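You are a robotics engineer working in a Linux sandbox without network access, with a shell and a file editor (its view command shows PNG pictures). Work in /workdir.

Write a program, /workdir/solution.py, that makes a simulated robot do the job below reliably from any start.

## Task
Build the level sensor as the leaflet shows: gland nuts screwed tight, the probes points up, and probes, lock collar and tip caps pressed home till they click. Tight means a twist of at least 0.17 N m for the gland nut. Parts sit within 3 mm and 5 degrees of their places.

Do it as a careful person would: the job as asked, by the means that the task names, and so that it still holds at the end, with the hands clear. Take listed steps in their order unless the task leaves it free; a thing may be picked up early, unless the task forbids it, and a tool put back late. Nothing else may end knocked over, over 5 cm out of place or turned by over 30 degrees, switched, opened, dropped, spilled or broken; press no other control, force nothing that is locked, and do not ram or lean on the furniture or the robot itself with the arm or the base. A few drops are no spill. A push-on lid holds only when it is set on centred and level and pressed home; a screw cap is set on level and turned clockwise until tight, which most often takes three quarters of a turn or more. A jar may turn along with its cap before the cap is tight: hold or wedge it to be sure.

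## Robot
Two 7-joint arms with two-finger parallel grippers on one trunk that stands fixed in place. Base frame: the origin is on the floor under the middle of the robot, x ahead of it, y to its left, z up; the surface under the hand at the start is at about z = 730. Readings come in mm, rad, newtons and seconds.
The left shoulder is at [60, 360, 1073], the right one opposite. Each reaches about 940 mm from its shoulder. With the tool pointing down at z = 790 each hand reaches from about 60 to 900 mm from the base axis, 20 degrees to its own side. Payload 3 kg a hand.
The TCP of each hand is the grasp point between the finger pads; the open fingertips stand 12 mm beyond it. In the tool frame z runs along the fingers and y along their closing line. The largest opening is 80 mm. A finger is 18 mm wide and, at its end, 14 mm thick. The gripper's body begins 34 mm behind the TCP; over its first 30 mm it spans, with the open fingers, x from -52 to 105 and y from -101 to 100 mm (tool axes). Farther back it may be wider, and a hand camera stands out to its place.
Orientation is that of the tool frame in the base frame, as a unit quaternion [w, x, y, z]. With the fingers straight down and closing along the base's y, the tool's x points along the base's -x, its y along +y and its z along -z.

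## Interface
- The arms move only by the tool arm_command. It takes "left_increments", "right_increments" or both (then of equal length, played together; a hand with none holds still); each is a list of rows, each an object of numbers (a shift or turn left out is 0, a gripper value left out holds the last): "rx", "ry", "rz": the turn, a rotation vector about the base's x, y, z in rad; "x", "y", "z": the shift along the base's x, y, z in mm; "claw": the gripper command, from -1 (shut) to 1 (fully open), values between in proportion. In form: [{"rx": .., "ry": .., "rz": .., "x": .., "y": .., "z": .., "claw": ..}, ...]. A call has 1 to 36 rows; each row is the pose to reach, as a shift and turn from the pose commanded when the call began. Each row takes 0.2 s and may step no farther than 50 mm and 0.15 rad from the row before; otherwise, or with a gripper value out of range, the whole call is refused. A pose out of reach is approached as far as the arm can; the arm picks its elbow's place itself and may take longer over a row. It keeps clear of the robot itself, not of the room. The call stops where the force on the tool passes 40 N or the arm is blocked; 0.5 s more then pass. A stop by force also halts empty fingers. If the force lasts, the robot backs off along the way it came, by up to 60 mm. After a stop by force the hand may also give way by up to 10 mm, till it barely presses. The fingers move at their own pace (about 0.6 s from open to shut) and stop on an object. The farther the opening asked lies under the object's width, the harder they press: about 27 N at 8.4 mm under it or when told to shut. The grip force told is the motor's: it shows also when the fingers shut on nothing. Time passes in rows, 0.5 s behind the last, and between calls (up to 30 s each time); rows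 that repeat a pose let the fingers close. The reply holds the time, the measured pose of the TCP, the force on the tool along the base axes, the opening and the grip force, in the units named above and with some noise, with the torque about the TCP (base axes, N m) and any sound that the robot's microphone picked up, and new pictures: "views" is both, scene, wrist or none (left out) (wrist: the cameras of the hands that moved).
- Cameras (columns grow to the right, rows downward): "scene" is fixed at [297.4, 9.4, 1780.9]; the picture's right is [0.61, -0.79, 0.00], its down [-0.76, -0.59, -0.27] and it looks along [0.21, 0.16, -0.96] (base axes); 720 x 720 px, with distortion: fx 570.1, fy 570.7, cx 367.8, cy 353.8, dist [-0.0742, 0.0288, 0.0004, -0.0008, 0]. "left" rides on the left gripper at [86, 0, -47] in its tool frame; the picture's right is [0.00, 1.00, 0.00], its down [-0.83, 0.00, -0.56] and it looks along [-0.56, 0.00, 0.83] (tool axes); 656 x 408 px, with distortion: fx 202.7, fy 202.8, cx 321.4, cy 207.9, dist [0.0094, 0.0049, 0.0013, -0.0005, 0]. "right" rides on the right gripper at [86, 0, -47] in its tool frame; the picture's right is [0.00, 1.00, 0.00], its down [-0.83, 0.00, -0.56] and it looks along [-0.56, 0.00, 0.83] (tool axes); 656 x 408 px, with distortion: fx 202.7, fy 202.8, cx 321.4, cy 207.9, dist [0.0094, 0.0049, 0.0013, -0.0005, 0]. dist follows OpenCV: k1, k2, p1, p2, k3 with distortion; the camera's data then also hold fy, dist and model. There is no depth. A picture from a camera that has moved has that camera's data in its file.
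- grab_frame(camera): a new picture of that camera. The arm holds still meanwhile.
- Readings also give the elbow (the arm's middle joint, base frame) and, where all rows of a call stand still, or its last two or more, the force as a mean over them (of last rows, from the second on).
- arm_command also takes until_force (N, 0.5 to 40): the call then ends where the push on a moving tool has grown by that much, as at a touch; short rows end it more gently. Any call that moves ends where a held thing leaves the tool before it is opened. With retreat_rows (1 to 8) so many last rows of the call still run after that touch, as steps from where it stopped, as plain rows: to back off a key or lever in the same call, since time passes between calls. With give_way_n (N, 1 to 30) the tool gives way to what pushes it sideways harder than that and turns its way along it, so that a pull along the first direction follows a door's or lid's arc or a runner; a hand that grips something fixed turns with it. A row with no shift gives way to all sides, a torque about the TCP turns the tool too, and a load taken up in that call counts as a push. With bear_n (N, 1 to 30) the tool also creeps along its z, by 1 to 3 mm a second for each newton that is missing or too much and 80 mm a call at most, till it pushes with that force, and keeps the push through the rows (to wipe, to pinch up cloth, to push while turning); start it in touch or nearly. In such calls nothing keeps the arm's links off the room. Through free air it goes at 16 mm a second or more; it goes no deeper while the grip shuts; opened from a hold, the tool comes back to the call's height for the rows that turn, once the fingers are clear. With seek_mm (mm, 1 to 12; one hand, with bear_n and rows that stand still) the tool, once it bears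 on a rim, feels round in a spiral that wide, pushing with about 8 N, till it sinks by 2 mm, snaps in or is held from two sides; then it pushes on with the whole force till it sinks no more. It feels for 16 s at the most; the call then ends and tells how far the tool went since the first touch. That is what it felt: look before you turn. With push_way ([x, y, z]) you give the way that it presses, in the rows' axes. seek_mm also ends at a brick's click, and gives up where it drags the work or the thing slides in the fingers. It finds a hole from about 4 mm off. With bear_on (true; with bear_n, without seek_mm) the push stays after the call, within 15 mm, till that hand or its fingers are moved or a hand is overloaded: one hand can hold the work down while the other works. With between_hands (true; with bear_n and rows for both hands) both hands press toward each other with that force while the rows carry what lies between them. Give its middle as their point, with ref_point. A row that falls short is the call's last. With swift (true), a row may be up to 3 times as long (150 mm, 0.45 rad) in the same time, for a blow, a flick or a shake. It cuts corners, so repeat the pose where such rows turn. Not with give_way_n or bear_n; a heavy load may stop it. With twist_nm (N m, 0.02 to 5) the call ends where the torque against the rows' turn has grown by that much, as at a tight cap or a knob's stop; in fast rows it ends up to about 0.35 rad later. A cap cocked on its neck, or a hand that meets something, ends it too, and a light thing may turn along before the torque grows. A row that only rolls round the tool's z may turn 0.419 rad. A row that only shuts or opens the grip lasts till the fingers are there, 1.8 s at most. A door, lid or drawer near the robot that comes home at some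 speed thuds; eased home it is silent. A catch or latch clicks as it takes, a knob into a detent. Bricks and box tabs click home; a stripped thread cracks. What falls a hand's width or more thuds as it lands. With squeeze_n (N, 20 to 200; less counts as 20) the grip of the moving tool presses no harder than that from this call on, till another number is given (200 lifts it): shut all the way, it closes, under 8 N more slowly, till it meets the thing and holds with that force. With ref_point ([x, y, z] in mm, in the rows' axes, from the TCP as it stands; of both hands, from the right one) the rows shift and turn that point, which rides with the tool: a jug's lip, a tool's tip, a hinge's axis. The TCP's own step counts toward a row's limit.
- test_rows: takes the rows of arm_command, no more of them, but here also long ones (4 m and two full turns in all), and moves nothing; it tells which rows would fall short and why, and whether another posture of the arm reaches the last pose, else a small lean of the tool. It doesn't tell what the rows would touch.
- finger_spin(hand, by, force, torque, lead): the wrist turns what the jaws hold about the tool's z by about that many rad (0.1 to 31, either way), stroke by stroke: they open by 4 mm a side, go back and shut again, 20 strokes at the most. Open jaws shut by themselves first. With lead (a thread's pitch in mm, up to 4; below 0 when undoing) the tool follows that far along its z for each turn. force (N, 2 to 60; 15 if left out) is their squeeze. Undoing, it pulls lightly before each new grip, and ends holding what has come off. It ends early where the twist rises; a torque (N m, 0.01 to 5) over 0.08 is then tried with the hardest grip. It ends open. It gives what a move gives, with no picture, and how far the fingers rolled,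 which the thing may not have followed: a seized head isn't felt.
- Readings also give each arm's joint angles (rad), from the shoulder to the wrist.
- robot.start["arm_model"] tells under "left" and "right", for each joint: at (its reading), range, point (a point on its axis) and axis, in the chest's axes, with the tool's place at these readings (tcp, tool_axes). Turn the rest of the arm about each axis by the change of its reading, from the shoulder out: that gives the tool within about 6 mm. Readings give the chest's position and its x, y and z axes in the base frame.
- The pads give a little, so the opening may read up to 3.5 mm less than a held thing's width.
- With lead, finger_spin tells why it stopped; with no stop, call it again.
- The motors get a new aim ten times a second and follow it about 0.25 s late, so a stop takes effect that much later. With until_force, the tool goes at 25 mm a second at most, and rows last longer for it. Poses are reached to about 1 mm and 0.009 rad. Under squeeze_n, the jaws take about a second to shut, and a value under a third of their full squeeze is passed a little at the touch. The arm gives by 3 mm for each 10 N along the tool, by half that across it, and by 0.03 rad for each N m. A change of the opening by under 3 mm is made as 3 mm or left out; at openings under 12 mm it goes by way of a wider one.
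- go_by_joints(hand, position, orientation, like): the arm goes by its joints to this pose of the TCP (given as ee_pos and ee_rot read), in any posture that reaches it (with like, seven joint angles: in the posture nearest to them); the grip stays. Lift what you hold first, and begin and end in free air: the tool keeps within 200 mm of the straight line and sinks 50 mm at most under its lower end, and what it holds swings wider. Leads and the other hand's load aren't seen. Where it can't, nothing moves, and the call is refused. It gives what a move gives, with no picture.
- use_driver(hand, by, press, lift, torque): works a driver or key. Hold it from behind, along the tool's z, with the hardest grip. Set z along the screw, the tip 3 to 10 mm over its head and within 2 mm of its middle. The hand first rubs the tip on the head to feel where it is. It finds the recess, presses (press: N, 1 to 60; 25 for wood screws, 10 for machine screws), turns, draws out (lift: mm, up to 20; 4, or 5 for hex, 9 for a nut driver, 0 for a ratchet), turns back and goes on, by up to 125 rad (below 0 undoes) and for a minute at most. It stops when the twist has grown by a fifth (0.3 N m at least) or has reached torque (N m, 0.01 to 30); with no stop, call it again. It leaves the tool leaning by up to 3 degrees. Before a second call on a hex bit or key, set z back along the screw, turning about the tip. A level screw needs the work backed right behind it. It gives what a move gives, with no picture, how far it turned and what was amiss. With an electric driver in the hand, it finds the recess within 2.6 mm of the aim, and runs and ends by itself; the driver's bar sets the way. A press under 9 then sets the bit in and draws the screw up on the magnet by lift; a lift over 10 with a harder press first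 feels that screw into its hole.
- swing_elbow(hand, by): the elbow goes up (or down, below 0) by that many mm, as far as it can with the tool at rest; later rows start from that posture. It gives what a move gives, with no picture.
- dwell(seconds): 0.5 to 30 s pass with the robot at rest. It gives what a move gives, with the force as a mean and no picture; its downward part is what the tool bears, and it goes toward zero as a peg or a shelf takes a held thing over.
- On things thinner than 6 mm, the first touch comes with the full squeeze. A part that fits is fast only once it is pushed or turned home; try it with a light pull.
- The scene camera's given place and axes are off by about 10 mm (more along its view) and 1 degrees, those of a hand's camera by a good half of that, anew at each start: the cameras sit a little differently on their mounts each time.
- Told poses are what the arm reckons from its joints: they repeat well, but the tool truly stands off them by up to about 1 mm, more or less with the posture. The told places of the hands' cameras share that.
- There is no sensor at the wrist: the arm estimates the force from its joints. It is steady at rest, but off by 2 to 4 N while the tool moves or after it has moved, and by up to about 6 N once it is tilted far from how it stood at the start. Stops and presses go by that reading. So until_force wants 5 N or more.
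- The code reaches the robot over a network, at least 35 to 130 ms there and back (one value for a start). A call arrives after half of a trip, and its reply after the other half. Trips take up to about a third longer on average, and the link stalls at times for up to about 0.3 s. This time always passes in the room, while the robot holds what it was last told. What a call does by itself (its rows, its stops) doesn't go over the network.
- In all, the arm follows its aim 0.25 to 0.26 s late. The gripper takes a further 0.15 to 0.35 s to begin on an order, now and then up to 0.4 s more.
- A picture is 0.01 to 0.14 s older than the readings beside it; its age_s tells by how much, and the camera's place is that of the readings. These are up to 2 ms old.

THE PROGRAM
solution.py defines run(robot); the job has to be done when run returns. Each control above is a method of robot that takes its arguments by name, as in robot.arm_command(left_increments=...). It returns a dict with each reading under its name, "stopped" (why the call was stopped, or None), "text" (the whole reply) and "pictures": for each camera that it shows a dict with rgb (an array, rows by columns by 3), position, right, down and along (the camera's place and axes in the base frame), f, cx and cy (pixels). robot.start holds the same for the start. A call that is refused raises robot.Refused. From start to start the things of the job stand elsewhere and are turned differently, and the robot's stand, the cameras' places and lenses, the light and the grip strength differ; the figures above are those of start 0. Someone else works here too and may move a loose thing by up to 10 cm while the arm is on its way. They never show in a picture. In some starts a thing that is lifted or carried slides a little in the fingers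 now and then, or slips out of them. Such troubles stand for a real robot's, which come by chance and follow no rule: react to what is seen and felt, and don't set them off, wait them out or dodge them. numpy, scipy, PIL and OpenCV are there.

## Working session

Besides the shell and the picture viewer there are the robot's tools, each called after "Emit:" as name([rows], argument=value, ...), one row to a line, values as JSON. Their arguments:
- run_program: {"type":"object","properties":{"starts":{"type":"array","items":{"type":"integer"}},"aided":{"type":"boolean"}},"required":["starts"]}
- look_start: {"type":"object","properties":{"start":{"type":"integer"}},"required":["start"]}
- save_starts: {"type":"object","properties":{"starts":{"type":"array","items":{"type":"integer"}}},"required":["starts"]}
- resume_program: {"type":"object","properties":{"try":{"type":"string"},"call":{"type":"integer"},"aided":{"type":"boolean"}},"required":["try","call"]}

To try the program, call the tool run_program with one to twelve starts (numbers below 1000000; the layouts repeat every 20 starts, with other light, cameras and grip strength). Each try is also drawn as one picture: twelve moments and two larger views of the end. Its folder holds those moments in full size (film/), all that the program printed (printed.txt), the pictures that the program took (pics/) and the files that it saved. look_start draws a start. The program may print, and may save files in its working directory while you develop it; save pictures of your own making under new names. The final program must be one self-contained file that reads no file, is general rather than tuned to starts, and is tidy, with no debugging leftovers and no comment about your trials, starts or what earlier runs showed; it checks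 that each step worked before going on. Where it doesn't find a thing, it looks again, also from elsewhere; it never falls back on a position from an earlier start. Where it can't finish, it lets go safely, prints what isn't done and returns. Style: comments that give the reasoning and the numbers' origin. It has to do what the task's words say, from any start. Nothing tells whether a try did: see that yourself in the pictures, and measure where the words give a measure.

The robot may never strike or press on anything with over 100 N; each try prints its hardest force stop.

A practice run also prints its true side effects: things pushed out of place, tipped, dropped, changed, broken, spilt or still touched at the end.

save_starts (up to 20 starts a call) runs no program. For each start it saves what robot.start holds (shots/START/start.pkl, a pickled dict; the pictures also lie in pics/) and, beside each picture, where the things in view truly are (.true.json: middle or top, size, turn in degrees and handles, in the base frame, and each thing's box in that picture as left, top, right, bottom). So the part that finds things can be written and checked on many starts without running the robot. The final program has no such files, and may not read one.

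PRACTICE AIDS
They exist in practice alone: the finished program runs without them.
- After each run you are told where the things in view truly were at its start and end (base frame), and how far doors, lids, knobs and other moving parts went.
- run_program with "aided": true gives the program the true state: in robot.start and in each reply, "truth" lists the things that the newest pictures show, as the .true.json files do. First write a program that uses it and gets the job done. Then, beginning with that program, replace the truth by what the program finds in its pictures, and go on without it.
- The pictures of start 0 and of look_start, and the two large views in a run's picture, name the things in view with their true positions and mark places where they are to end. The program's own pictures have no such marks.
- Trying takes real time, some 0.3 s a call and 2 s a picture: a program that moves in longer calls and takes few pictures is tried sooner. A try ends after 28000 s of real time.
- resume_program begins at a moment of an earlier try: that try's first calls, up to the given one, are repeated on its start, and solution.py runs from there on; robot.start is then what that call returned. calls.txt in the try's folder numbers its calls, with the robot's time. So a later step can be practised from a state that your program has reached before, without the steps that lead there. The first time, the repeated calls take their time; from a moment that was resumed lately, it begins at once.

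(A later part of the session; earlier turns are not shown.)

```bash
cd /workdir; cat src/00_head.py src/10_geometry.py src/20_sight.py
```

```text
"""Builds the level sensor as its leaflet shows.

The hand cameras are calibrated on the two boards, and every part is found by its
colour and measured by fitting its shape to the edges in several pictures. The head
is stood where both arms reach it, and each part is brought by the hand that has the
best way to it. Each step goes round the same loop - look, pick, measure in the
fingers, feel the way in, fasten - till pictures, clicks and twist show the part home.
A part that has slipped or has been moved is searched for and taken as it lies.
"""
import itertools
import re
from collections import namedtuple
from contextlib import suppress
from functools import lru_cache

import cv2
import numpy as np
from scipy.ndimage import map_coordinates
from scipy.spatial.transform import Rotation

# ---------------------------------------------------------------------------
# Geometry. Lengths are in mm and angles in degrees; a pose is a 4 x 4 matrix.
# ---------------------------------------------------------------------------

UP = np.array([0., 0., 1.])
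FINGERS_DOWN = np.diag([-1., 1., -1., 1.])


def pose_of(place, rotation=np.eye(3)):
    pose = np.eye(4)
    pose[:3, :3], pose[:3, 3] = rotation, place
    return pose


def frame(place=(0, 0, 0), yaw=0., tilt=0., roll=0.):
    """The pose whose z axis leans by `tilt` toward the bearing `yaw`, and whose y axis rises by `roll`."""
    (cy, ct, cr), (sy, st, sr) = np.cos(np.radians([yaw, tilt, roll])), np.sin(np.radians([yaw, tilt, roll]))
    return pose_of(place, [[cy * ct - sy * sr * st, -sy * cr, cy * st + sy * sr * ct],
                           [sy * ct + cy * sr * st, cy * cr, sy * st - cy * sr * ct], [-cr * st, sr, cr * ct]])


def nudge(step):
    """The pose of a shift (mm) and a rotation vector (degrees)."""
    return pose_of(step[:3], cv2.Rodrigues(np.radians(step[3:6]))[0])


def inverse(pose):
    return pose_of(-pose[:3, 3] @ pose[:3, :3], pose[:3, :3].T)


def carry(pose, points):
    return np.asarray(points, float) @ pose[:3, :3].T + pose[:3, 3]


def bearing(vector):
    return np.degrees(np.arctan2(vector[1], vector[0]))


def heading(yaw):
    return frame(yaw=yaw)[:3, 0]


def tilt_of(pose):
    return np.degrees(np.arccos(np.clip(pose[2, 2], -1, 1)))


def wrap(angle, period=360):
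    return (angle + period / 2) % period - period / 2


def apart(a, b):
    """The distance of two places as seen from above."""
    return np.hypot(a[0] - b[0], a[1] - b[1])


def spread(low, high, step):
    return np.linspace(low, high, int(np.ceil(abs(high - low) / step)) + 1)


def block(xs, ys, zs, step=1e9):
    """Points on the edges and faces of a box, at most `step` apart."""
    grid = np.stack(np.meshgrid(*[spread(*ends, step) for ends in (xs, ys, zs)]), -1).reshape(-1, 3)
    return grid[((grid == grid.min(0)) | (grid == grid.max(0))).any(1)]


def slab(length, width, zs, at=(0, 0), step=1e9):
    return block((-length / 2, length / 2), (-width / 2, width / 2), zs, step) + (*at, 0)


def lathe(profile, at=(0, 0), sides=20):
    """Points on a body of revolution with this profile of (radius, height)."""
    angles = np.arange(sides) * 2 * np.pi / sides
    return np.vstack([np.c_[at[0] + r * np.cos(angles), at[1] + r * np.sin(angles), np.full(sides, z)]
                      for r, z in profile])


def rod(radius, zs, at=(0, 0), sides=12):
    return lathe([(radius, z) for z in zs], at, sides)


class Stance(namedtuple('Stance', 'place yaw lean roll', defaults=(0., 0.))):
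    """A pose of the TCP. The camera looks along `yaw`, a positive `lean` raises it, and `roll` is the
    slope of the closing line. Unlike a matrix, the yaw keeps count of whole turns, as the wrist has to."""

    @staticmethod
    def of(tool):
        return Stance(tool[:3, 3], bearing(tool[:3, 1]) - 90,
                      *np.degrees([np.arctan2(tool[2, 0], -tool[2, 2]), np.arcsin(np.clip(tool[2, 1], -1, 1))]))

    @property
    def pose(self):
        return frame(*self) @ FINGERS_DOWN

    def shifted(self, step):
        return self._replace(place=self.place + step)

    def raised(self, by):
        return self.shifted(UP * by)


def path_through(stances, shift, turn):
    """The way through these stances in even steps of at most `shift` and `turn`, without its start."""
    table = np.array([[*stance.place, *stance[1:]] for stance in stances])
    shifts, turns = np.linalg.norm(np.diff(table, axis=0).reshape(-1, 2, 3), axis=2).T
    ends = np.cumsum([0, *np.maximum(shifts / shift, turns / turn) + 1e-9])
    steps = np.array([np.interp(spread(0, ends[-1], 1)[1:], ends, column) for column in table.T]).T
    return [Stance(step[:3], *step[3:]) for step in steps]


# ---------------------------------------------------------------------------
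# Seeing. Colours say roughly where a thing is; its outlines say exactly.
# ---------------------------------------------------------------------------

TABLE_RGB = np.array([100., 118., 98.])   # every camera is balanced to show the table so


def ramp(value, none, full):
    return np.clip((value - none) / (full - none), 0, 1)


def hue_near(view, red, blue, red_reach, blue_reach):
    off = np.hypot((view.red - red) / red_reach, (view.blue - blue) / blue_reach)
    return ramp(off, 1.4, 0.6)


def glint(view):
    """Thin light lines: a probe that has fallen mirrors the ceiling. Table and wood are alike in this mix."""
    pale = cv2.GaussianBlur(view.rgb[..., ::2].min(2), (0, 0), 0.6)
    return ramp(cv2.morphologyEx(pale, cv2.MORPH_TOPHAT, cv2.getStructuringElement(cv2.MORPH_ELLIPSE, (11, 11))), 6, 30)


# How much each pixel looks like a material, from 0 to 1. red and blue are
# log(R/G) and log(B/G), which shade hardly changes; light is G over the table's G.
LOOKS = {
    'table': lambda v: hue_near(v, -0.17, -0.18, 0.11, 0.11) * ramp(v.light, 0.35, 0.55),
    'wood': lambda v: hue_near(v, 0.21, -0.43, 0.14, 0.17) * ramp(v.light, 0.5, 0.7),
    'white': lambda v: hue_near(v, 0.02, -0.07, 0.14, 0.15) * ramp(v.light, 0.9, 1.2),
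    'steel': lambda v: hue_near(v, 0.02, -0.1, 0.11, 0.17) * ramp(v.light, 0.3, 0.5),
    'glint': glint,
    'blue': lambda v: ramp(v.blue - v.red, 0.15, 0.4),
    'rust': lambda v: hue_near(v, 0.8, -0.37, 0.3, 0.3),
    'brass': lambda v: (np.maximum(ramp(v.blue, -0.5, -0.65), ramp(v.blue, -0.2, -0.3) * ramp(v.light, 1.6, 1.8))
                        * ramp(v.red, -0.28, -0.15) * ramp(v.red + 0.35 * v.blue, 0.22, 0.12)),
    'orange': lambda v: ramp(v.red + 0.35 * v.blue, 0.09, 0.18) * ramp(v.blue, -0.5, -0.62),
    'yellow': lambda v: ramp(v.blue, -0.8, -1.4) * ramp(abs(v.red - 0.25), 0.35, 0.2),
    'red': lambda v: ramp(v.red, 0.6, 1.0) * ramp(v.blue, -0.85, -0.6),
    'green': lambda v: ramp(v.red, -0.25, -0.55) * ramp(v.blue, -0.4, -0.65),
    'black': lambda v: (ramp(v.light, 0.68, 0.45) * ramp(v.red, 0.55, 0.35) * ramp(v.blue, -0.8, -0.55)
                        * np.maximum(ramp(v.red, -0.12, -0.03), ramp(v.light, 0.3, 0.18))),
}

# The mix of R, G and B that is higher inside an outline than around it. A mix is
# linear, so blur doesn't move the edge. None takes any step in colour.
EDGES = {
    'wood': (1, -1, 0), 'blue': (-1, 0, 1), 'black': (-0.4, -0.4, -0.2), 'white': (0, 0, 1),
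    'rust': (1, -1, 0), 'orange': (1, -1, 0), 'red': (1, -1, 0), 'green': (-1, 0.7, -0.3),
    'yellow': (0.4, 0.4, -1), 'stud': (1, 0, -1), 'hole': (-0.4, -0.4, -0.2), 'steel': None, 'brass': None,
}


class Lens:
    """What is learnt about one hand's camera and holds for all its pictures."""

    def __init__(self, picture):
        self.matrix = np.array([[picture['f'], 0, picture['cx']], [0, picture['fy'], picture['cy']], [0, 0, 1.]])
        self.size = picture['rgb'].shape[1::-1]
        self.maps = cv2.initUndistortRectifyMap(self.matrix, np.array(picture['dist'], float), None,
                                                self.matrix, self.size, cv2.CV_32FC1)
        self.gain = np.ones(3)
        self.mount = np.zeros(6)   # from the told place of the camera to the true one


class View:
    """An undistorted picture, with the pose and the opening of the hand that took it."""

    def __init__(self, picture, lens, tool, gap):
        self.lens, self.tool, self.gap = lens, tool, gap
        self.told = pose_of(picture['position'], np.array([picture[k] for k in ('right', 'down', 'along')]).T)
        self.raw = cv2.remap(picture['rgb'].astype(np.float32), *lens.maps, cv2.INTER_CUBIC,
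                             borderMode=cv2.BORDER_REPLICATE).clip(0, 255)
        self.balance()

    def balance(self):
        self.rgb = self.raw * self.lens.gain.astype(np.float32)
        r, g, b = cv2.split(cv2.GaussianBlur(self.rgb, (0, 0), 0.6) + 4)   # the 4 calms the grain in the dark
        self.red, self.blue, self.light = np.log(r / g), np.log(b / g), g / (TABLE_RGB[1] + 4)
        self.looks = {}

    def look(self, material):
        if material not in self.looks:
            self.looks[material] = LOOKS[material](self).astype(np.float32)
        return self.looks[material]

    def colours(self, pixels):
        return np.stack([sample(self.rgb[..., i], pixels) for i in range(3)], -1)

    def camera(self, mount=None):
        return self.told @ nudge(self.lens.mount if mount is None else mount)

    def project(self, points, mount=None):
        seen = carry(inverse(self.camera(mount)), points)
        seen[..., 2] = np.maximum(seen[..., 2], 5)
        return (seen @ self.lens.matrix.T)[..., :2] / seen[..., 2:]

    def paint(self, mask, points, value, rim=0):
        pixels = np.clip(self.project(points), -4000, 4000)
        hull = cv2.convexHull(np.round(pixels * 8).astype(np.int32))
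        cv2.fillConvexPoly(mask, hull, value, cv2.LINE_8, 3)
        if rim:
            cv2.polylines(mask, [hull], True, value, 2 * rim, cv2.LINE_8, 3)

    def clear_of(self, pieces=(), fingers=True):
        """The mask of the pixels that show neither the hand nor these convex pieces."""
        mask = np.zeros(self.rgb.shape[:2], np.uint8)
        mask[5:-26, 7:-7] = 1   # the rims are made up by undistorting; the palm shows in the last rows
        for box in finger_boxes(self.gap) if fingers else ():
            self.paint(mask, carry(self.tool, block(*box)), 0, 3)
        for piece in pieces:
            self.paint(mask, piece, 0, 2)
        return mask


def sample(image, pixels):
    return map_coordinates(image, [pixels[..., 1], pixels[..., 0]], order=1, mode='constant')


def likeness(material, points, views, masks, unseen=0.):
    """How much the points, a grid or a list of rows of them, look like the material in the views that show
    them. A thing that is nearer or farther falls on other points in each view, and so fades."""
    total = count = 0
    for view, mask in zip(views, masks):
        pixels = view.project(points).astype(np.float32)
        shown = cv2.remap(mask, pixels, None, cv2.INTER_NEAREST)
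        total = total + shown * cv2.remap(view.look(material), pixels, None, cv2.INTER_LINEAR)
        count = count + shown
    return np.where(count, total / np.maximum(count, 1 + (len(views) > 2)), unseen).astype(np.float32)


Marks = namedtuple('Marks', 'first second share normal edge strong')


def trace(view, mask, pixels, material, reach):
    """Walk round the convex outline of `pixels` and find the picture's edge
    within `reach` pixels of each step."""
    hull = cv2.convexHull(pixels.astype(np.float32), returnPoints=False)[:, 0]
    after = np.roll(hull, -1)
    sides = pixels[after] - pixels[hull]
    lengths = np.linalg.norm(sides, axis=1) + 1e-9
    ends = np.cumsum(lengths)
    count = int(np.clip(ends[-1] / 2, 12, 300))
    walked = (np.arange(count) + 0.5) * ends[-1] / count
    side = np.searchsorted(ends, walked)
    share = 1 - ((ends[side] - walked) / lengths[side])[:, None]
    spots = pixels[hull[side]] + share * sides[side]
    normals = sides[side][:, ::-1] * (1, -1) / lengths[side][:, None]
    shown = sample(mask, spots) > 0
    side, share, spots, normals = side[shown], share[shown], spots[shown], normals[shown]

    offsets = np.arange(-reach - 1.25, reach + 1.3, 0.5)
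    across = spots[:, None] + offsets[:, None] * normals[:, None]
    colours = view.colours(across)
    steps, offsets = colours[:, :-3] - colours[:, 3:], offsets[:-3] + 0.75
    steps = np.linalg.norm(steps, axis=2) if EDGES[material] is None else steps @ EDGES[material]
    likely = steps * np.exp(-0.5 * (offsets / reach) ** 2)
    if material in LOOKS:   # an edge that has the right colour inside it, and there only, comes first
        inside, outside = (sample(view.look(material), spots[:, None] + (offsets + by)[:, None] * normals[:, None])
                           for by in (-1.5, 2))
        likely *= (0.3 + inside) * (1.2 - outside)
    best = np.argmax(likely[:, 1:-1], axis=1) + 1
    before, peak, behind = (steps[np.arange(len(best)), best + i] for i in (-1, 0, 1))
    between = np.clip(0.5 * (before - behind) / np.minimum(before - 2 * peak + behind, -1e-6), -1, 1)
    edges = spots + (offsets[best] + 0.5 * between)[:, None] * normals
    return Marks(hull[side], after[side], share, normals, edges, peak > 6)   # the grain makes steps of up to 6


def adjust(outlines, doubt, views, masks, reaches=(6, 3, 2, 2)):
    """Find the numbers x for which outlines(x, view), a list of (pixels, material), lie on
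    the edges in the views. x is expected within `doubt` of zero. Also returns how
    well the outlines in sight lie on an edge, from 0 to 1."""
    free = np.diag(np.array(doubt, float))[np.nonzero(doubt)]
    scaled = np.zeros(len(free))
    for reach in reaches:
        marks = [[trace(view, mask, pixels, material, reach) for pixels, material in outlines(scaled @ free, view)]
                 for view, mask in zip(views, masks)]
        strong = np.concatenate([mark.strong for row in marks for mark in row])

        def misses(scaled):
            return np.concatenate([
                ((pixels[m.first] * (1 - m.share) + pixels[m.second] * m.share - m.edge) * m.normal).sum(1)
                for view, row in zip(views, marks) for (pixels, _), m in zip(outlines(scaled @ free, view), row)])

        miss = misses(scaled)
        slopes = np.array([(misses(scaled + probe) - miss) / 0.01 for probe in 0.01 * np.eye(len(free))]).T
        step = np.zeros(len(free))
        for _ in range(6):
            weights = strong / (1 + ((miss + slopes @ step) / (0.25 * reach)) ** 2)   # other things' edges count little
            step = -np.linalg.solve(slopes.T @ (slopes * weights[:, None]) + np.eye(len(free)),
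                                    slopes.T @ (weights * miss) + scaled)
        scaled = scaled + step
    on_edge = strong / (1 + misses(scaled) ** 2)
    return scaled @ free, on_edge.sum() / max(len(on_edge), 20)


class Chart:
    """A square grid laid over the table, onto which pictures are thrown."""

    def __init__(self, middle, reach, step):
        self.step = step
        line = np.arange(-reach, reach + step / 2, step)
        self.xy = np.stack(np.meshgrid(middle[0] + line, middle[1] + line, indexing='ij'), -1)

    def of(self, material, height, views, masks, unseen=0.):
        """How much each cell looks like the material if it lies at this height."""
        cells = np.dstack([self.xy, np.broadcast_to(height, self.xy.shape[:2])])
        return likeness(material, cells, views, masks, unseen)

    def cover(self, layer, yaw, length, width, ahead=0.):
        """The mean of the layer under a rectangle that is turned by yaw, for each cell."""
        half = int((abs(ahead) + np.hypot(length, width) / 2) / self.step) + 1
        along, across = carry(frame(yaw=-yaw), np.dstack([*np.mgrid[-half:half + 1, -half:half + 1] * self.step,
                                                          np.zeros((2 * half + 1,) * 2)])).transpose(2, 0, 1)[:2]
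        kernel = (ramp(abs(along - ahead) - length / 2, self.step / 2, -self.step / 2)
                  * ramp(abs(across) - width / 2, self.step / 2, -self.step / 2))
        return cv2.filter2D(layer, -1, (kernel / kernel.sum()).astype(np.float32), borderType=cv2.BORDER_CONSTANT)

    def patch(self, layer, yaw, length, width, rim):
        """How much more the layer holds in a rectangle than in a rim round it, up to 1."""
        share = length * width / ((length + 2 * rim) * (width + 2 * rim))
        inner = self.cover(layer, yaw, length, width)
        return inner - (self.cover(layer, yaw, length + 2 * rim, width + 2 * rim) - share * inner) / (1 - share)

    def peaks(self, score, yaws, spacing, count=1):
        """The best (score, place, yaw) of score(yaw), at least `spacing` apart."""
        scores = np.array([score(yaw) for yaw in yaws])
        best, found = scores.max(0), []
        for _ in range(count):
            cell = np.unravel_index(np.argmax(best), best.shape)
            found.append((best[cell], self.xy[cell], yaws[np.argmax(scores[:, cell[0], cell[1]])]))
            best = np.where(np.linalg.norm(self.xy - self.xy[cell], axis=2) < spacing, -9, best)
        return found


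def finger_boxes(gap):
    """Each finger's end, its slant and its root as (xs, ys, zs) in tool axes."""
    steps = [((0, 14.3), (-6, 12)), ((7, 23), (-14, -6)), ((13, 32), (-34, -14))]
    return [((-9.5, 9.5), sorted(side * (gap / 2 + y) for y in ys), zs) for ys, zs in steps for side in (-1, 1)]
```

```bash
cd /workdir; cat src/30_things.py
```

```text
# ---------------------------------------------------------------------------
# The kit. Sizes are measured on the parts. Each shape has its origin in the
# middle of its foot, with x along its length and z up as it is built in.
# ---------------------------------------------------------------------------

TABLE = 730.
PITCH = 46.          # from stud to stud
BOARD_HEIGHT = 9.
SUPPORT_TOP = 21.    # over the table: gasket, plate and spacer wait on two ribs each
LEAFLET_LEAN = 29.


class Shape:
    """Convex solids, each (points, material), of which the first is the body. Solids of no
    material are only obstacles. Holes are rings of points in the top or the foot. `hold`
    is the height at which the middle of the pads takes the thing from above."""

    def __init__(self, name, solids, holes=(), hold=0., reversible=False):
        self.name, self.solids, self.holes, self.hold, self.reversible = name, solids, holes, hold, reversible
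        body, self.material = solids[0]
        self.length, self.width, self.height = np.ptp(body, axis=0)
        self.round = abs(self.length - self.width) < 1
        self.size = max(self.length, self.height)
        self.small = self.size < 30
        self.waist = body[body[:, 0] > self.length / 2 - 0.1, 2].max()   # up to here it has its full width
        self.skin = slab(self.length, self.width, (0, self.height), step=6)
        self.bulk = [points for points, _ in solids]


def turned(name, material, profile, holes, hold, reversible=False):
    return Shape(name, [(lathe(profile), material)], [lathe([hole]) for hole in holes], hold, reversible)


def bar(name, material, length, width, height, bore, hold):
    return Shape(name, [(slab(length, width, (0, height)), material)],
                 [lathe([(bore, height)], (k * PITCH, 0)) for k in (-1, 0, 1)], hold)


def board(name, fittings):
    return Shape(name, [(slab(260, 250, (0, BOARD_HEIGHT)), 'wood')] + fittings)


def ribs(x, y, length):
    return [(slab(length, 9, (BOARD_HEIGHT, SUPPORT_TOP), (x, y + side * 23)), None) for side in (-1, 1)]


def pins(radius, height, places, material='black'):
    return [(rod(radius, (BOARD_HEIGHT, BOARD_HEIGHT + height), at), material) for at in places]


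HEAD = Shape('sensor head', [(slab(155.5, 75.3, (0.5, 43.5)), 'blue'), (slab(20, 20, (12, 32), (87, 0)), None)]
             + [(rod(6, (44, 63.5), (k * PITCH, 0), 20), 'stud') for k in (-1, 0, 1)], hold=34)
GASKET = bar('gasket', 'rust', 136, 40, 4, bore=6.6, hold=5)
PLATE = bar('mounting plate', 'steel', 184, 50, 5, bore=6.6, hold=5)
SPACER = bar('spacer bar', 'white', 116, 22, 9, bore=2.6, hold=7)
NUT = turned('gland nut', 'brass', [(11.8, 0), (11.8, 14), (10.7, 18)], [(2.9, 18), (6.2, 0)], hold=14)
PROBE = turned('probe', 'steel', [(2, 0), (2, 191.5), (0.45, 199)], [], hold=176)
SLEEVES = {colour: turned(colour + ' sleeve', colour, [(5.8, 0), (5.8, 122)], [(2.5, 122), (2.5, 0)], 114, True)
           for colour in ('yellow', 'red', 'green')}
COLLAR = turned('lock collar', 'orange', [(7.8, 0), (7.8, 10)], [(2.3, 10), (2.3, 0)], 10, True)
CAP = turned('tip cap', 'black', [(5.8, 0), (5.8, 19.5), (3.8, 22)], [], hold=15)

# What the two boards hold in fixed slots, as (shape, x, y, height over the table).
ROD_SLOTS = [(GASKET, -62, 0, SUPPORT_TOP), (PLATE, 10, 0, SUPPORT_TOP)] + [(PROBE, 85, y, 13) for y in (-15, 35, 85)]
SLEEVE_SLOTS = [(SPACER, 20, 40, SUPPORT_TOP)] + [
    (SLEEVES[colour], 90, y, BOARD_HEIGHT) for colour, y in (('green', 20), ('yellow', -35), ('red', -90))]
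ROD_BOARD = board('board of the probes', ribs(-62, 0, 50) + ribs(10, 0, 60)
                  + [(slab(25, 129.3, (BOARD_HEIGHT, 43.2), (85.2, 35)), 'black')])
SLEEVE_BOARD = board('board of the sleeves', ribs(20, 40, 32) + pins(5, 6.5, [(-72, y) for y in (90, 40, -10)])
                     + pins(1.7, 8.5, [(-72, -59), (-72, -99), (-25, -99), (20, -58)], None)
                     + pins(2, 50, [slot[1:3] for slot in SLEEVE_SLOTS[1:]], None))
SLOTS = {ROD_BOARD: ROD_SLOTS, SLEEVE_BOARD: SLEEVE_SLOTS}

# An A3 sheet that leans back; as an obstacle it is a flight of steps.
LEAFLET = Shape('leaflet', [(carry(frame(tilt=LEAFLET_LEAN), slab(0.1, 420, (0, 301))), 'white')])
LEAFLET.bulk = [block((z * np.tan(np.radians(LEAFLET_LEAN)) - 3, 200), (-214, 214), (0, z + 4))
                for z in range(0, 263, 4)]


class Seat(namedtuple('Seat', 'shape stud foot mouth fastening')):
    """Where a part goes. The studs count -1, 0, 1 toward the cable gland.
    Over the table, the part's foot first meets the work at `mouth` and ends at `foot`."""

    def __str__(self):
        which = ('on the outer stud', 'in the middle', 'at the cable gland')[self.stud + 1]
        return f'{self.shape.name} {which}' if self.shape.round else self.shape.name


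# The leaflet's steps. The heights add up from the head's top at 44, its studs' at 64
# and the probes' points at 234.5.
STUDS = (1, 0, -1)
SEATS = ([Seat(GASKET, 0, 44, 64, 'lay'), Seat(PLATE, 0, 48, 64, 'lay')]
         + [Seat(NUT, stud, 53, 64, 'screw') for stud in STUDS]
         + [Seat(PROBE, stud, 35.5, 71, 'click') for stud in STUDS]
         + [Seat(SLEEVES[colour], stud, 71, 234.5, 'lay')
            for colour, stud in (('yellow', -1), ('red', 0), ('green', 1))]
         + [Seat(SPACER, 0, 193, 234.5, 'lay'), Seat(COLLAR, 0, 203, 234.5, 'click')]
         + [Seat(CAP, stud, 219.5, 234.5, 'click') for stud in STUDS])


class Part:
    """A thing and where it is believed to be."""

    def __init__(self, shape, pose):
        self.shape, self.pose = shape, pose
        self.failed = []      # the hands with which a go at it has failed
        self.sought = False   # whether it has been looked for since it went astray

    @property
    def foot(self):
        return self.pose[:3, 3]

    @property
    def axis(self):
        return self.pose[:3, 2]

    @property
    def middle(self):
        return carry(self.pose, (0, 0, self.shape.height / 2))

    @property
    def stands_tall(self):
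        return self.shape.round and not self.shape.small and abs(self.axis[2]) > 0.95

    @property
    def solids(self):
        return [carry(self.pose, points) for points, _ in self.shape.solids]

    def contains(self, point, margin=0.):
        sides = np.array([self.shape.length, self.shape.width, self.shape.height])
        return (np.abs((point - self.middle) @ self.pose[:3, :3]) < sides / 2 + margin).all()

    def end_for_end(self):
        return Part(self.shape, self.pose @ frame((0, 0, self.shape.height), tilt=180))

    def outlines_from(self, view):
        """The (points, material) that have an outline in this view. A hole seen at a slant has none."""
        eye = carry(inverse(self.pose), view.camera()[:3, 3])
        facing = [hole for hole in self.shape.holes
                  if (eye - hole[0])[2] * np.sign(hole[0, 2] - 1) > 0.4 * np.linalg.norm(eye - hole[0])]
        solids = [solid for solid in self.shape.solids if solid[1]]
        if self.shape in (PLATE, SPACER):   # their sides are as dull as the table; only the face that looks up is light
            (body, material), axis = solids[0], np.argmax(abs(self.pose[2, :3]))
            heights = body[:, axis] * self.pose[2, axis]
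            solids = [(body[heights > heights.mean()], material)]
        return solids + [(hole, 'hole') for hole in facing]


def resting(shape, place, ground, yaw, tilt=0.):
    """A part with its middle over `place` and its lowest point on the ground."""
    lift = abs(np.cos(np.radians(tilt))) * shape.height / 2 + np.sin(np.radians(tilt)) * shape.width / 2
    return Part(shape, frame((*place[:2], ground + lift), yaw, tilt) @ frame((0, 0, -shape.height / 2)))
```

```bash
cd /workdir; cat src/40_scene.py
```

```text
# ---------------------------------------------------------------------------
# The scene: all that is known to be on the table.
# ---------------------------------------------------------------------------

Fit = namedtuple('Fit', 'part score')

SEEN = 0.4   # fits to the real parts score 0.5 to 0.8, fits to anything else under 0.35


class Scene:
    def __init__(self):
        self.boards, self.parts = [], []
        self.astray = []   # parts that were dropped, or weren't seen where they had been
        self.table = np.array([[-2e3, -2e3], [2e3, 2e3]])   # its near right and far left corner

    def lose(self, part):
        self.parts.remove(part)
        self.astray.append(part)
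        part.sought = False

    def regain(self, part, pose):
        self.astray = [other for other in self.astray if other is not part]
        self.parts = [other for other in self.parts if other is not part] + [part]
        part.pose = pose

    def move_board(self, plank, pose):
        """Put a board in another place, along with what stands on it."""
        change = pose @ inverse(plank.pose)
        for part in self.parts + self.astray:
            if (np.abs(carry(inverse(plank.pose), part.middle)[:2]) < (130, 125)).all():
                part.pose = change @ part.pose
        plank.pose = pose

    def within_room(self, points):
        """Walls stand behind and left of the table, and a rack right of its far half."""
        (near, right), far_left = self.table
        in_rack = (points[:, 0] > near + 380) & (points[:, 1] < right)
        return not ((points[:, :2] > far_left - 10).any() or in_rack.any())

    def ground(self, without=()):
        """The relief of all that is broad enough for a part to rest on."""
        broad = [thing for thing in self.boards + self.parts
                 if not thing.shape.round and thing.shape is not LEAFLET and thing not in without]
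        return Relief([thing.solids[0] for thing in broad], 0.5)

    def on_table(self, points):
        return ((points[..., :2] > self.table[0] + 8) & (points[..., :2] < self.table[1])).all(-1)

    def solids(self, without=()):
        """The convex pieces that block the view. The thin pins don't, and parts may stand on them."""
        return ([solid for each in self.boards for solid in each.solids[1:] if np.ptp(solid[:, 0]) > 5]
                + [solid for part in self.parts if part not in without for solid in part.solids])

    def relief(self, margin, without=()):
        unseen = [part for part in self.astray if part.stands_tall]   # they may well be there all the same
        return Relief([carry(thing.pose, points) for thing in self.boards + self.parts + unseen
                       if thing not in without for points in thing.shape.bulk], margin)

    def masks(self, part, views, without=()):
        """For each view, the pixels where nothing is in front of the part."""
        solids, masks = self.solids(without), []
        for view in views:
            eye = view.camera()[:3, 3]
            masks.append(view.clear_of([solid for solid in solids if hides(solid, part, eye)]))
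        return masks

    def fit(self, part, views, doubt, masks=None, pivot=None, reaches=(6, 3, 2, 2)):
        """Move a copy of the part onto its edges in the views. `doubt` is how far it may
        shift along and turn about the axes of `pivot`; those of the base if left out."""
        masks = masks or self.masks(part, views, [part])
        pivot = frame(part.middle) if pivot is None else pivot
        local = inverse(pivot) @ part.pose
        drawn = {view: part.outlines_from(view) for view in views}

        def outlines(x, view):
            pose = pivot @ nudge(x) @ local
            return [(view.project(carry(pose, points)), material) for points, material in drawn[view]]

        x, on_edges = adjust(outlines, doubt, views, masks, reaches)
        moved = Part(part.shape, pivot @ nudge(x) @ local)
        return Fit(moved, on_edges * np.sqrt((streak if part.shape is PROBE else contrast)(moved, views, masks)))

    def slots(self, plank):
        """The parts as they stand on a board before anything has been taken from it."""
        return [Part(shape, plank.pose @ frame(place, 90)) for shape, *place in SLOTS[plank.shape]]

    def discover(self, shape, middle, reach, views, count):
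        """Up to `count` things of this shape that the scene doesn't hold yet."""
        spots = self.spots(shape, middle, reach, views, 2 * count + 1)
        spots += [[part] for plank in self.boards for part in self.slots(plank)
                  if part.shape is shape and apart(part.middle, middle) < reach]
        found, ground = [], self.ground()
        for part, score in sorted((self.best(guesses, views) for guesses in spots), key=lambda fit: -fit.score):
            known = any(other.contains(part.middle, 5 * (other.shape is shape))
                        for other in self.parts + found if other.shape is not LEAFLET)
            possible = self.on_table(part.middle) and part.middle[2] > ground.at(part.middle) - 2
            if score > SEEN and possible and not known:
                found.append(part)
        return found[:count]

    def spots(self, shape, middle, reach, views, count, without=()):
        """Where the colour of this shape gathers, as lists of the poses that it may have there."""
        alike = [part.solids[0] for part in self.parts if part not in without and part.shape in (shape, LEAFLET)]
        if shape is CAP:
            alike += [solid for plank in self.boards for solid, (_, material) in zip(plank.solids, plank.shape.solids)
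                      if material == 'black']
        masks, ground = [view.clear_of(alike) for view in views], self.ground(without)
        if not shape.small and shape is not HEAD:
            return [[part] for part in self.hunt(shape, middle, reach, views, masks, count, without)]

        if shape is HEAD:   # slanting views smear it out; where all of them agree, it is
            chart = Chart(middle, reach, 4)
            layer = np.mean([chart.of('blue', TABLE + z, views, masks) for z in (4, 22, 40)], 0) ** 2
            found = chart.peaks(lambda yaw: chart.cover(layer, yaw, HEAD.length, HEAD.width),
                                range(0, 180, 5), 15, count)
            return [[resting(HEAD, place, TABLE, yaw)] for score, place, yaw in found if score > 0.12]

        chart = Chart(middle, reach, 2)
        layer = chart.of(shape.material, ground.at(chart.xy) + shape.width / 2, views, masks)
        found = chart.peaks(lambda yaw: chart.patch(layer, yaw, 0.9 * shape.size, 0.9 * shape.width, 6),
                            range(0, 180, 15), 15, count)
        return [[resting(shape, place, ground.at(place), *attitude)
                 for attitude in [(0, 0), (0, 180), *itertools.product(yaw + np.arange(0, 360, 45), (45, 90))]]
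                for score, place, yaw in found if score > 0.12]

    def hunt(self, shape, middle, reach, views, masks, count, without):
        """A long thing may lean any way. Lay it through pairs of points that have its colour, and
        let the best of these trials climb to where the colour is on its body and not round it."""
        material, chance = 'glint' if shape is PROBE else shape.material, np.random.default_rng(0)
        rim = np.array([shape.size / 2 + 6, shape.width / 2 + 4, 0])
        body = block((0.48 * -shape.size, 0.48 * shape.size), np.array([-0.3, 0.3]) * shape.width, (0, 0), 9)
        halo = block(*np.c_[-rim, rim], 9)
        halo, props = halo[(np.abs(halo[:, :2]) > rim[:2] - 0.1).any(1)], self.relief(3, without)
        ground = self.ground(without)

        def colour(points):
            possible = (points[..., 2] > ground.at(points) - 2) & self.on_table(points)
            return np.where(possible, likeness(material, points, views, masks), -0.3)

        def merit(places, turns):
            on, around = (places[:, None] + np.einsum('nij,mj->nmi', turns.as_matrix(), each) for each in (body, halo))
            afloat = (on[..., 2] - props.at(on)).min(1) - shape.width / 2
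            return colour(on).mean(1) - likeness(material, around, views, masks).mean(1) - ramp(afloat, 2, 60)

        points = chance.uniform((-reach, -reach, 0), (reach, reach, 1), (1000, 1000, 3)) + (*middle[:2], 0)
        points[..., 2] = ground.at(points) + 0.5 * shape.size * points[..., 2] ** 2   # most of a thing lies low
        points = points.reshape(-1, 3)[np.argsort(-colour(points).ravel())[:1200]]
        first, second = points[chance.integers(len(points), size=(2, 20000))]
        x, y, z = (second - first).T
        turns = Rotation.from_euler('ZYX', np.c_[np.arctan2(y, x), -np.arctan2(z, np.hypot(x, y)),
                                                 chance.uniform(-1.6, 1.6, len(x))])
        places = (first + second) / 2
        order = np.argsort(-merit(places, turns))
        order = order[np.sort(np.unique(np.round(places[order] / 25), axis=0, return_index=True)[1])[:30]]
        places, turns = places[order], turns[order]
        for scale in np.geomspace(1, 0.15, 12):
            steps = scale * chance.normal(0, (25, 1 + shape.width / 8, 4, 0.5, 0.06, 0.06), (len(order), 60, 6))
            steps *= chance.random(steps.shape) < 0.5
            steps[:, 0], parents = 0, np.repeat(np.arange(len(order)), 60)
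            shifts, twists = np.split(steps.reshape(-1, 6), 2, axis=1)
            places = places[parents] + turns[parents].apply(shifts)
            turns = turns[parents] * Rotation.from_rotvec(twists)
            merits = merit(places, turns)
            order = merits.reshape(-1, 60).argmax(1) + 60 * np.arange(len(order))
            places, turns, merits = places[order], turns[order], merits[order]

        found = []
        for index in np.argsort(-merits):
            pose = pose_of(places[index], turns[int(index)].as_matrix())
            pose = pose @ frame(tilt=90) if shape.round else pose @ frame(roll=180 * (pose[2, 2] < 0))
            part = Part(shape, pose @ frame((0, 0, -shape.height / 2)))
            if merits[index] > 0.15 and all(np.linalg.norm(part.middle - other.middle) > 25 for other in found):
                found.append(part)
        return found[:count]

    def best(self, guesses, views, without=()):
        """The best fit that comes of these guesses at one thing."""
        shape = guesses[0].shape
        masks = self.masks(guesses[0], views, without)
        tipping = 20 if shape.small else 6
        doubt = (4, 4, 4, tipping, tipping, 20)
        if shape is PROBE and guesses[0].stands_tall:   # it leans in its holder, and is easily taken for a line near it
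            guesses = [Part(shape, guess.pose @ nudge(np.array([0, 0, 0, *lean, 0])))
                       for guess in guesses for lean in itertools.product((0, -1, 1), repeat=2)]
            doubt = (2, 2, 0, 1, 1, 0)
        fits = [self.fit(guess, views, doubt, masks, reaches=(7, 4, 3) if shape.width < 30 else (12, 8, 5, 3))
                for guess in guesses]
        fits = [self.fit(fit.part, views, doubt, masks, reaches=(4, 3, 2, 2))
                for fit in sorted(fits, key=lambda fit: -fit.score)[:3]]
        best = max(fits, key=lambda fit: fit.score)
        if best.part.stands_tall:
            return best

        # Most things stand or lie level; the pictures have to show it clearly if one doesn't.
        fits = [best]
        if shape.round:
            fits.append(self.fit(best.part.end_for_end(), views, doubt, masks, reaches=(3, 2, 2)))
        ranked, ground = [(fit.score, fit) for fit in fits], self.ground(without)
        props = ground if shape.small else self.relief(0.5, without)
        for part in [fit.part for fit in fits] + (guesses if len(guesses) == 1 else []):
            tilt = 90 * round(tilt_of(part.pose) / 90) if shape.round else 0
            under = props.at(part.middle + (0 if shape.small else 0.6) * (carry(part.pose, shape.skin) - part.middle))
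            level = resting(shape, part.middle, under[under < part.middle[2] + 4].max(initial=TABLE),
                            bearing(part.axis if shape.round else part.pose[:, 0]), tilt)
            fit = self.fit(level, views, (3, 3, 0.7, 0, 0, 10), masks, reaches=(4, 3, 2, 2))
            if abs(fit.part.middle[2] - level.middle[2]) < 2.5:
                fit.part.pose[2, 3] = level.pose[2, 3]
            ranked.append((fit.score + ({0: 0.06, 90: 0.04, 180: 0}[tilt] if shape.round else 0.1), fit))
        return max(ranked, key=lambda pair: pair[0] - (pair[1].part.middle[2] < ground.at(pair[1].part.middle) - 2))[1]


def hides(solid, part, eye):
    """Whether the solid is in front of the part: it is on the eye's side of the plane that parts them best."""
    own = part.solids[0]
    ring = np.array([heading(yaw) for yaw in range(0, 360, 15)])
    normals = np.vstack([UP, -UP, ring, (ring if part.shape.round else ring[:, ::-1]) @ part.pose[:3, :3].T])
    near, far = (solid @ normals.T).min(0), (own @ normals.T).max(0)
    best = np.argmax(near - far)
    if near[best] - far[best] < -2.5:   # one is threaded through the other
        return np.ptp(solid[:, :2], axis=0).max() > np.ptp(own[:, :2], axis=0).max() and part.shape is not PROBE
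    return eye @ normals[best] > far[best]


def contrast(part, views, masks):
    """How much more the part's colour shows on its body than just around it, from 0 to 1."""
    inside, around = [], []
    for view, mask in zip(views, masks):
        zones = np.zeros_like(mask)
        view.paint(zones, part.solids[0], 1, rim=3)
        view.paint(zones, part.solids[0], 2)
        inside.append(view.look(part.shape.material)[zones * mask == 2])
        around.append(view.look(part.shape.material)[zones * mask == 1])
    inside, around = np.concatenate(inside), np.concatenate(around)
    return max(inside.mean() - around.mean(), 0) if len(inside) and len(around) else 0


def streak(part, views, masks):
    """A probe mirrors its surroundings and has no colour of its own. This tells how
    much of it differs in the same way from what is on its left and on its right."""
    axis = carry(part.pose, np.outer(spread(0, part.shape.height - 8, 3), UP))
    differences = []
    for view, mask in zip(views, masks):
        pixels = view.project(axis)
        sight = axis - view.camera()[:3, 3]
        aside = np.cross(sight, part.axis)
        aside = view.project(axis + aside / np.linalg.norm(aside, axis=1)[:, None] * part.shape.width / 2) - pixels
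        aside *= 1 + 2 / np.maximum(np.linalg.norm(aside, axis=1), 0.1)[:, None]   # two pixels beyond its edge
        on, left, right = (view.colours(pixels + side * aside) for side in (0, -1, 1))
        differences.append(((on - left) * (on - right)).sum(1)[sample(mask, pixels) > 0])
    differences = np.concatenate(differences)
    return ramp(differences, 20, 150).sum() / max(len(differences), 15)


class Relief:
    """The height of the things over each mm of the table, widened by a margin. A hand that
    is above it can also come and go straight up."""

    CORNER, SIZE = np.array([0, -700]), np.array([1200, 1800])

    def __init__(self, solids, margin):
        self.top = np.full(self.SIZE, TABLE, np.float32)
        for solid in sorted(solids, key=lambda solid: solid[:, 2].max()):
            hull = cv2.convexHull(np.round((solid[:, :2] - self.CORNER)[:, ::-1] * 8).astype(np.int32))
            cv2.fillConvexPoly(self.top, hull, solid[:, 2].max(), cv2.LINE_8, 3)
            cv2.polylines(self.top, [hull], True, solid[:, 2].max(), round(2 * margin), cv2.LINE_8, 3)

    def at(self, points):
        cells = np.clip(np.round(points[..., :2] - self.CORNER).astype(int), 0, self.SIZE - 1)
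        return self.top[cells[..., 0], cells[..., 1]]

    def depth_of(self, points):
        return np.max(self.at(points) - points[:, 2])


# Palm, plug, camera and wrist in tool axes, as points so close that no probe slips between them.
HAND_BOXES = (((-32, 32), (-103, 103), (-160, -34)), ((-53, -25), (-21, 21), (-110, -44)),
              ((25, 106), (-24, 24), (-110, -34)), ((-60, 60), (-60, 60), (-270, -160)))
HAND_BODY, HAND_CORNERS = (np.vstack([block(*box, step) for box in HAND_BOXES]) for step in (6, 300))


@lru_cache(maxsize=None)
def finger_points(gap):
    return np.vstack([block(*box, 3) for box in finger_boxes(gap)])


class Clearance:
    """Tells how far a hand has to be raised to be clear of the scene. Its body,
    which is known less well than the fingers, keeps a wider margin."""

    def __init__(self, scene, margin, without=()):
        self.near, self.wide = (scene.relief(each, without) for each in (margin, margin + min(margin + 1, 6)))

    def lift(self, stance, gaps, load=()):
        pose = stance.pose
        points = np.vstack([finger_points(round(gap)) for gap in gaps] + [np.reshape(load, (-1, 3))])
        return max(self.near.depth_of(carry(pose, points)) + 0.7, self.wide.depth_of(carry(pose, HAND_BODY)) + 3)
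```

```bash
cd /workdir; cat src/50_hand.py
```

```text
# ---------------------------------------------------------------------------
# The hands.
# ---------------------------------------------------------------------------

class Mishap(Exception):
    """Something went wrong that another go may put right."""

    weight = 1   # how many goes it counts for


class NoWay(Mishap):
    """None of the ways to do something is clear and in reach."""


class NotFound(Mishap):
    """A thing is nowhere on the table."""

    weight = 6


class Link:
    """The robot, its newest readings, and how often a click fit was heard to take or to come loose."""

    def __init__(self, robot):
        self.robot, self.reading, self.snaps, self.pops = robot, robot.start, 0, 0

    def call(self, control, **arguments):
        try:
            self.reading = getattr(self.robot, control)(**arguments)
        except self.robot.Refused as refusal:
            raise Mishap(f'the robot refused a move: {refusal}') from None
        heard = str(self.reading.get('heard', ''))
        self.snaps, self.pops = self.snaps + heard.count('snap'), self.pops + heard.count('pop')
        return self.reading['stopped']


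# One way to do something: the stance to go to, one that has to be in reach from
# there, the opening to arrive with and the width that the fingers will shut on.
Choice = namedtuple('Choice', 'cost stance then gap width', defaults=(None, None, None))


class Hand:
    WIDE = 80.
    SPAN = 712.   # from the shoulder to the wrist; the stretched arm makes 719

    def __init__(self, link, scene, side):
        self.link, self.scene, self.side = link, scene, side
        self.leftward = 1 if side == 'left' else -1
        self.shoulder = np.array(link.reading['chest position']) + (60, 360 * self.leftward, 0)
        self.rest = np.array([330., 90 + 470 * self.leftward, 1100.])   # out of the other hand's way
        self.easy_joints = list(link.reading[side + '_joint angles'])
        self.lens = Lens(link.reading['pictures'][side])
        self.margin = 30.   # until the camera is calibrated, things may stand 15 mm off
        self.load = self.grip = self.load_width = None   # the part in the fingers and its pose in tool axes
        self.offers = 0                                  # how often it has been brought to its seat in this grip

    @property
    def tool(self):
        w, *xyz = self.link.reading[self.side + '_ee_rot']
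        return pose_of(self.link.reading[self.side + '_ee_pos'], Rotation.from_quat([*xyz, w]).as_matrix())

    @property
    def gap(self):
        return self.link.reading[self.side + '_finger_gap']

    @property
    def push(self):
        return self.link.reading[self.side + '_ft_force'][2]

    @property
    def stance(self):
        return self.wound(Stance.of(self.tool))

    @property
    def load_points(self):
        return carry(self.grip, self.load.shape.skin) if self.load else ()

    def twist(self, stance):
        """How far the last joint is from the middle of its range, which runs 164 degrees each way."""
        return wrap(stance.yaw - bearing(stance.place - self.shoulder) + 45 * self.leftward)

    def wound(self, stance):
        """The same pose, with the whole turns of its yaw as the wrist has them."""
        return stance._replace(yaw=bearing(stance.place - self.shoulder) - 45 * self.leftward + self.twist(stance))

    def strain(self, stance):
        """A cost for stances near the limits of the arm or the room. The wrist is 207 mm
        behind the TCP and 88 mm aside; upper arm and forearm are 327 and 393 mm long."""
        pose = stance.pose
        along = pose[:3, 2]
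        wrist = stance.place - 207 * along - self.shoulder
        aside = wrist - (wrist @ along) * along
        wrist -= 88 * aside / np.linalg.norm(aside)
        span, twist = np.linalg.norm(wrist), abs(self.twist(stance))
        if not 200 < span < self.SPAN or twist > 150 or not self.scene.within_room(carry(pose, HAND_CORNERS)):
            return np.inf
        # With the elbow up, the wrist bends only one way from straight: down and toward the robot.
        dip = np.degrees(np.arccos(wrist[2] / span) + np.arccos((span ** 2 + 393 ** 2 - 327 ** 2) / (786 * span)))
        bend = along @ frame(yaw=bearing(wrist), tilt=dip + 12)[:3, 0]
        return (0.5 * max(span - self.SPAN + 25, 0) + 0.02 * twist + 0.2 * max(twist - 120, 0)
                + 100 * max(0.1 - bend, 0))

    def rows(self, path):
        start, last, rows = self.tool, np.zeros(3), []
        for stance in path:
            turn = Rotation.from_matrix(stance.pose[:3, :3] @ start[:3, :3].T).as_rotvec()
            if np.linalg.norm(turn - last) > np.pi:   # past half a turn, the vector would jump
                turn *= 1 - 2 * np.pi / np.linalg.norm(turn)
            last = turn
            rows.append(dict(zip(('x', 'y', 'z', 'rx', 'ry', 'rz'), [*(stance.place - start[:3, 3]), *turn])))
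        return rows

    def send(self, rows, **options):
        """Play rows. With until_force, tells whether they ended at a touch; any other stop is a mishap."""
        rows = [{name: float(value) for name, value in row.items()} for row in rows]
        stopped = self.link.call('arm_command', **{self.side + '_increments': rows}, **options)
        upset = stopped and 'until_force' not in options
        if self.load:
            self.load.pose = self.tool @ self.grip
            if upset:
                self.link.call('dwell', seconds=1.5)   # for the fingers to close, if they are empty
            if not self.shut_on(self.load_width):
                lost, self.load = self.load, None
                self.scene.lose(lost)
                raise Mishap(f'the {lost.shape.name} slipped out of the fingers')
        if upset:
            raise Mishap(f'the {self.side} arm was stopped: {stopped}')
        return bool(stopped)

    def shut_on(self, width):
        return abs(self.gap + 0.5 - width) < 2   # the pads give by about 0.5 mm

    def open(self, gap):
        if abs(self.gap - gap) > 1.5:
            self.send([{'claw': min(gap, self.WIDE) / 40 - 1}])

    def take(self, part, width):
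        self.send([{'claw': -1}])
        if not self.shut_on(width):
            found = self.gap
            self.open(max(found, width) + 8)
            raise Mishap(f'the fingers shut to {found:.1f} mm, which is not the {part.shape.name}')
        grip = inverse(self.tool) @ part.pose
        if part.shape is not HEAD and abs(grip[1, 2]) < 0.5:   # flat pads centre a thing and turn it parallel
            grip = frame((grip[0, 3], 0, grip[2, 3]), tilt=np.degrees(np.arctan2(grip[0, 2], grip[2, 2])))
        self.load, self.grip, self.load_width, self.offers = part, grip, width, 0
        part.pose = self.tool @ grip

    def regrip(self, pose):
        """Take note that the load sits otherwise in the fingers."""
        self.load.pose, self.grip = pose, inverse(self.tool) @ pose

    def release(self):
        self.load = None
        self.open(self.load_width + 9)

    def follow(self, *stances, pace=40.):
        """Go through these stances, `pace` mm to a row; tells whether the arm got there."""
        path = path_through([self.stance, *map(self.wound, stances)], pace, 7)
        for first in range(0, len(path), 35):
            stretch = path[first:first + 35]
            rows = self.rows(stretch)
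            self.send(rows + rows[-1:])
            short = inverse(self.tool) @ stretch[-1].pose
            if np.linalg.norm(short[:3, 3]) > 8 or Rotation.from_matrix(short[:3, :3]).magnitude() > 0.06:
                return False
        return True

    def move(self, stance, pace):
        if not self.follow(stance, pace=pace):
            raise NoWay(f'the {self.side} arm fell short')

    def settle(self, miss):
        """Shift till miss() is nought. The arm falls short of a small step, so it may take some goes."""
        for _ in range(3):
            if np.linalg.norm(miss()) > 0.3:
                self.send([dict(zip('xyz', miss()))] * 2)

    def rise(self, by):
        if by > 0.1:
            self.send([{'z': z} for z in spread(0, by, 15)[1:]])

    def lower(self, by, force, pace=4.):
        """Go straight down till the push has grown by `force`; tells whether it did."""
        return by > 0.1 and self.send([{'z': -z} for z in spread(0, by, max(pace, by / 35))[1:]], until_force=force)

    def route(self, goal, gap, room):
        """The way across from over the start to over the goal, no higher than the things on it call for.
        A load is kept low, so that it hasn't far to fall, but over any small part that may have strayed."""
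        start, goal = self.stance, self.wound(goal)
        inner = [start, goal]
        if abs(goal.yaw - start.yaw) > 20:   # a hand that leans far can't swing round, nor one near a wall
            inner = [end._replace(lean=np.clip(end.lean, -35, 35)) for end in inner]
            if not all(self.scene.within_room(carry(step.pose, HAND_CORNERS)) for step in path_through(inner, 30, 10)):
                inner = [end._replace(place=np.r_[np.clip(end.place[:2], *self.scene.table + ((0, 220), (-220, -220))),
                                                  end.place[2]]) for end in inner]
        corners = [end.raised(-end.place[2]) for end in (start, *inner, goal)]
        steps, load = [corners[0], *path_through(corners, 12, 4)], self.load_points
        over = 18 if self.load else 8   # a load may slide down by 9 mm
        needs = np.array([room.lift(step, [gap], load) + over for step in steps])
        needs[0] = room.lift(steps[0], [self.gap, (self.gap + gap) / 2, gap], load) + over
        ends = np.maximum([start.place[2], goal.place[2]], needs[[0, -1]])
        if self.load:
            needs[[0, -1]] = ends
            needs = np.maximum(needs, [TABLE + 32 - carry(step.pose, load)[:, 2].min() for step in steps])
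            away = np.abs(np.subtract.outer(*[np.arange(len(steps))] * 2))
            heights = (needs - 18 * np.maximum(away - 2, 0)).max(1)   # it climbs steeply, and is up two steps early
        else:
            heights = np.linspace(*np.maximum(ends, needs.max()), len(steps))
        return [step.raised(height) for step, height in zip(steps, heights)]

    def reaches(self, way, ends):
        path = [way[0], *path_through(way, 90, 20)[-33:], *map(self.wound, ends)]
        rows = [{name: float(value) for name, value in row.items()} for row in self.rows(path)]
        return 'fall short' not in self.link.robot.test_rows(**{self.side + '_increments': rows})['text']

    def travel(self, choices, untangled=False):
        """Go by the cheapest of the choices that the arm can follow through, and return it."""
        room, failed = Clearance(self.scene, self.margin, [self.load]), []
        for choice in sorted((each for each in choices if each.cost < np.inf), key=lambda each: each.cost):
            goal, gap = choice.stance, choice.gap or self.gap
            if len(failed) > 20 or any(np.abs(goal.pose - other.pose)[:3, :3].max() < 0.1
                                       and apart(goal.place, other.place) < 30 for other in failed):
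                continue
            way = self.route(goal, gap, room)
            if self.reaches(way, [goal, choice.then or goal]):
                self.rise(way[0].place[2] - self.stance.place[2])
                self.open(gap)
                # The way down is so slow that a hit would stay under 100 N.
                if self.follow(*way[1:], pace=25 if self.load else 40) and (
                        way[-1].place[2] < goal.place[2] + 0.5 or self.follow(goal, pace=14)):
                    self.raise_elbow()
                    return choice
            failed.append(goal)
        if failed and not untangled:
            self.untangle()
            return self.travel(choices, untangled=True)
        raise NoWay(f'the {self.side} arm found no way to where it has to go')

    def raise_elbow(self):
        """Left to itself the elbow drifts sideways, where the wall and the tall parts are."""
        aside = heading(bearing(carry(self.tool, (0, 0, -207)) - self.shoulder) + 90)
        if abs((self.link.reading[self.side + '_elbow'] - self.shoulder) @ aside) > 160:
            with suppress(Mishap):
                self.link.call('swing_elbow', hand=self.side, by=250)

    def untangle(self):
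        """Get back to a posture like the first. The move may sag by 50 mm, and the leaflet is 265 mm high."""
        height = TABLE + 340 + (self.load.shape.size if self.load else 0) / 2
        self.rise(height - self.stance.place[2])
        if self.stance.place[2] > height - 20:
            self.link.call('go_by_joints', hand=self.side, position=[*map(float, self.rest[:2]), float(height + 30)],
                           orientation=[0, 0, 1, 0], like=self.easy_joints)

    def park(self):
        if apart(self.stance.place, self.rest) > 20:
            self.travel([Choice(abs(yaw), Stance(self.rest, yaw)) for yaw in (0, -45, 45)])

    def look(self):
        picture = self.link.robot.grab_frame(camera=self.side)['pictures'][self.side]
        return View(picture, self.lens, self.tool, self.gap)

    def look_round(self, target, count, rise=25., without=(), best_slant=30.):
        """Pictures of a place from different sides, as near as the surroundings allow. `rise` is the
        least height of the TCP over it. A slant of 30 degrees shows top and side, in the picture's middle."""
        gap, load = self.gap if self.load else self.WIDE, self.load_points
        room, blocking = Clearance(self.scene, self.margin, [self.load]), self.scene.relief(2, [self.load, *without])
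        choices = []
        for yaw, ahead in itertools.product(range(0, 360, 15), (130, 70, 25, -20, -70)):
            stance = Stance(target + heading(yaw) * ahead + UP * rise, yaw)
            stance = self.wound(stance.raised(max(room.lift(stance, [gap], load) + 9, 0)))
            sight = carry(stance.pose, (86, 0, -47)) - target
            slant = np.degrees(np.arctan2(86 - ahead, sight[2]))
            hidden = slant < -3 or blocking.depth_of(target + np.linspace(0.15, 1, 60)[:, None] * sight) > 0
            cost = 0.3 * np.linalg.norm(sight) + abs(slant - best_slant) + 80 * hidden + self.strain(stance)
            choices.append(Choice(cost, stance, gap=gap))

        views, yaws = [], []
        for _ in range(count):
            def further_cost(yaw):
                alike = sum(max(75 - abs(wrap(yaw - used)), 0) for used in yaws)
                return 1.5 * alike + 0.1 * abs(yaw - self.stance.yaw)
            chosen = self.travel([each._replace(cost=each.cost + further_cost(each.stance.yaw)) for each in choices])
            yaws.append(chosen.stance.yaw)
            views.append(self.look())
        return views
```

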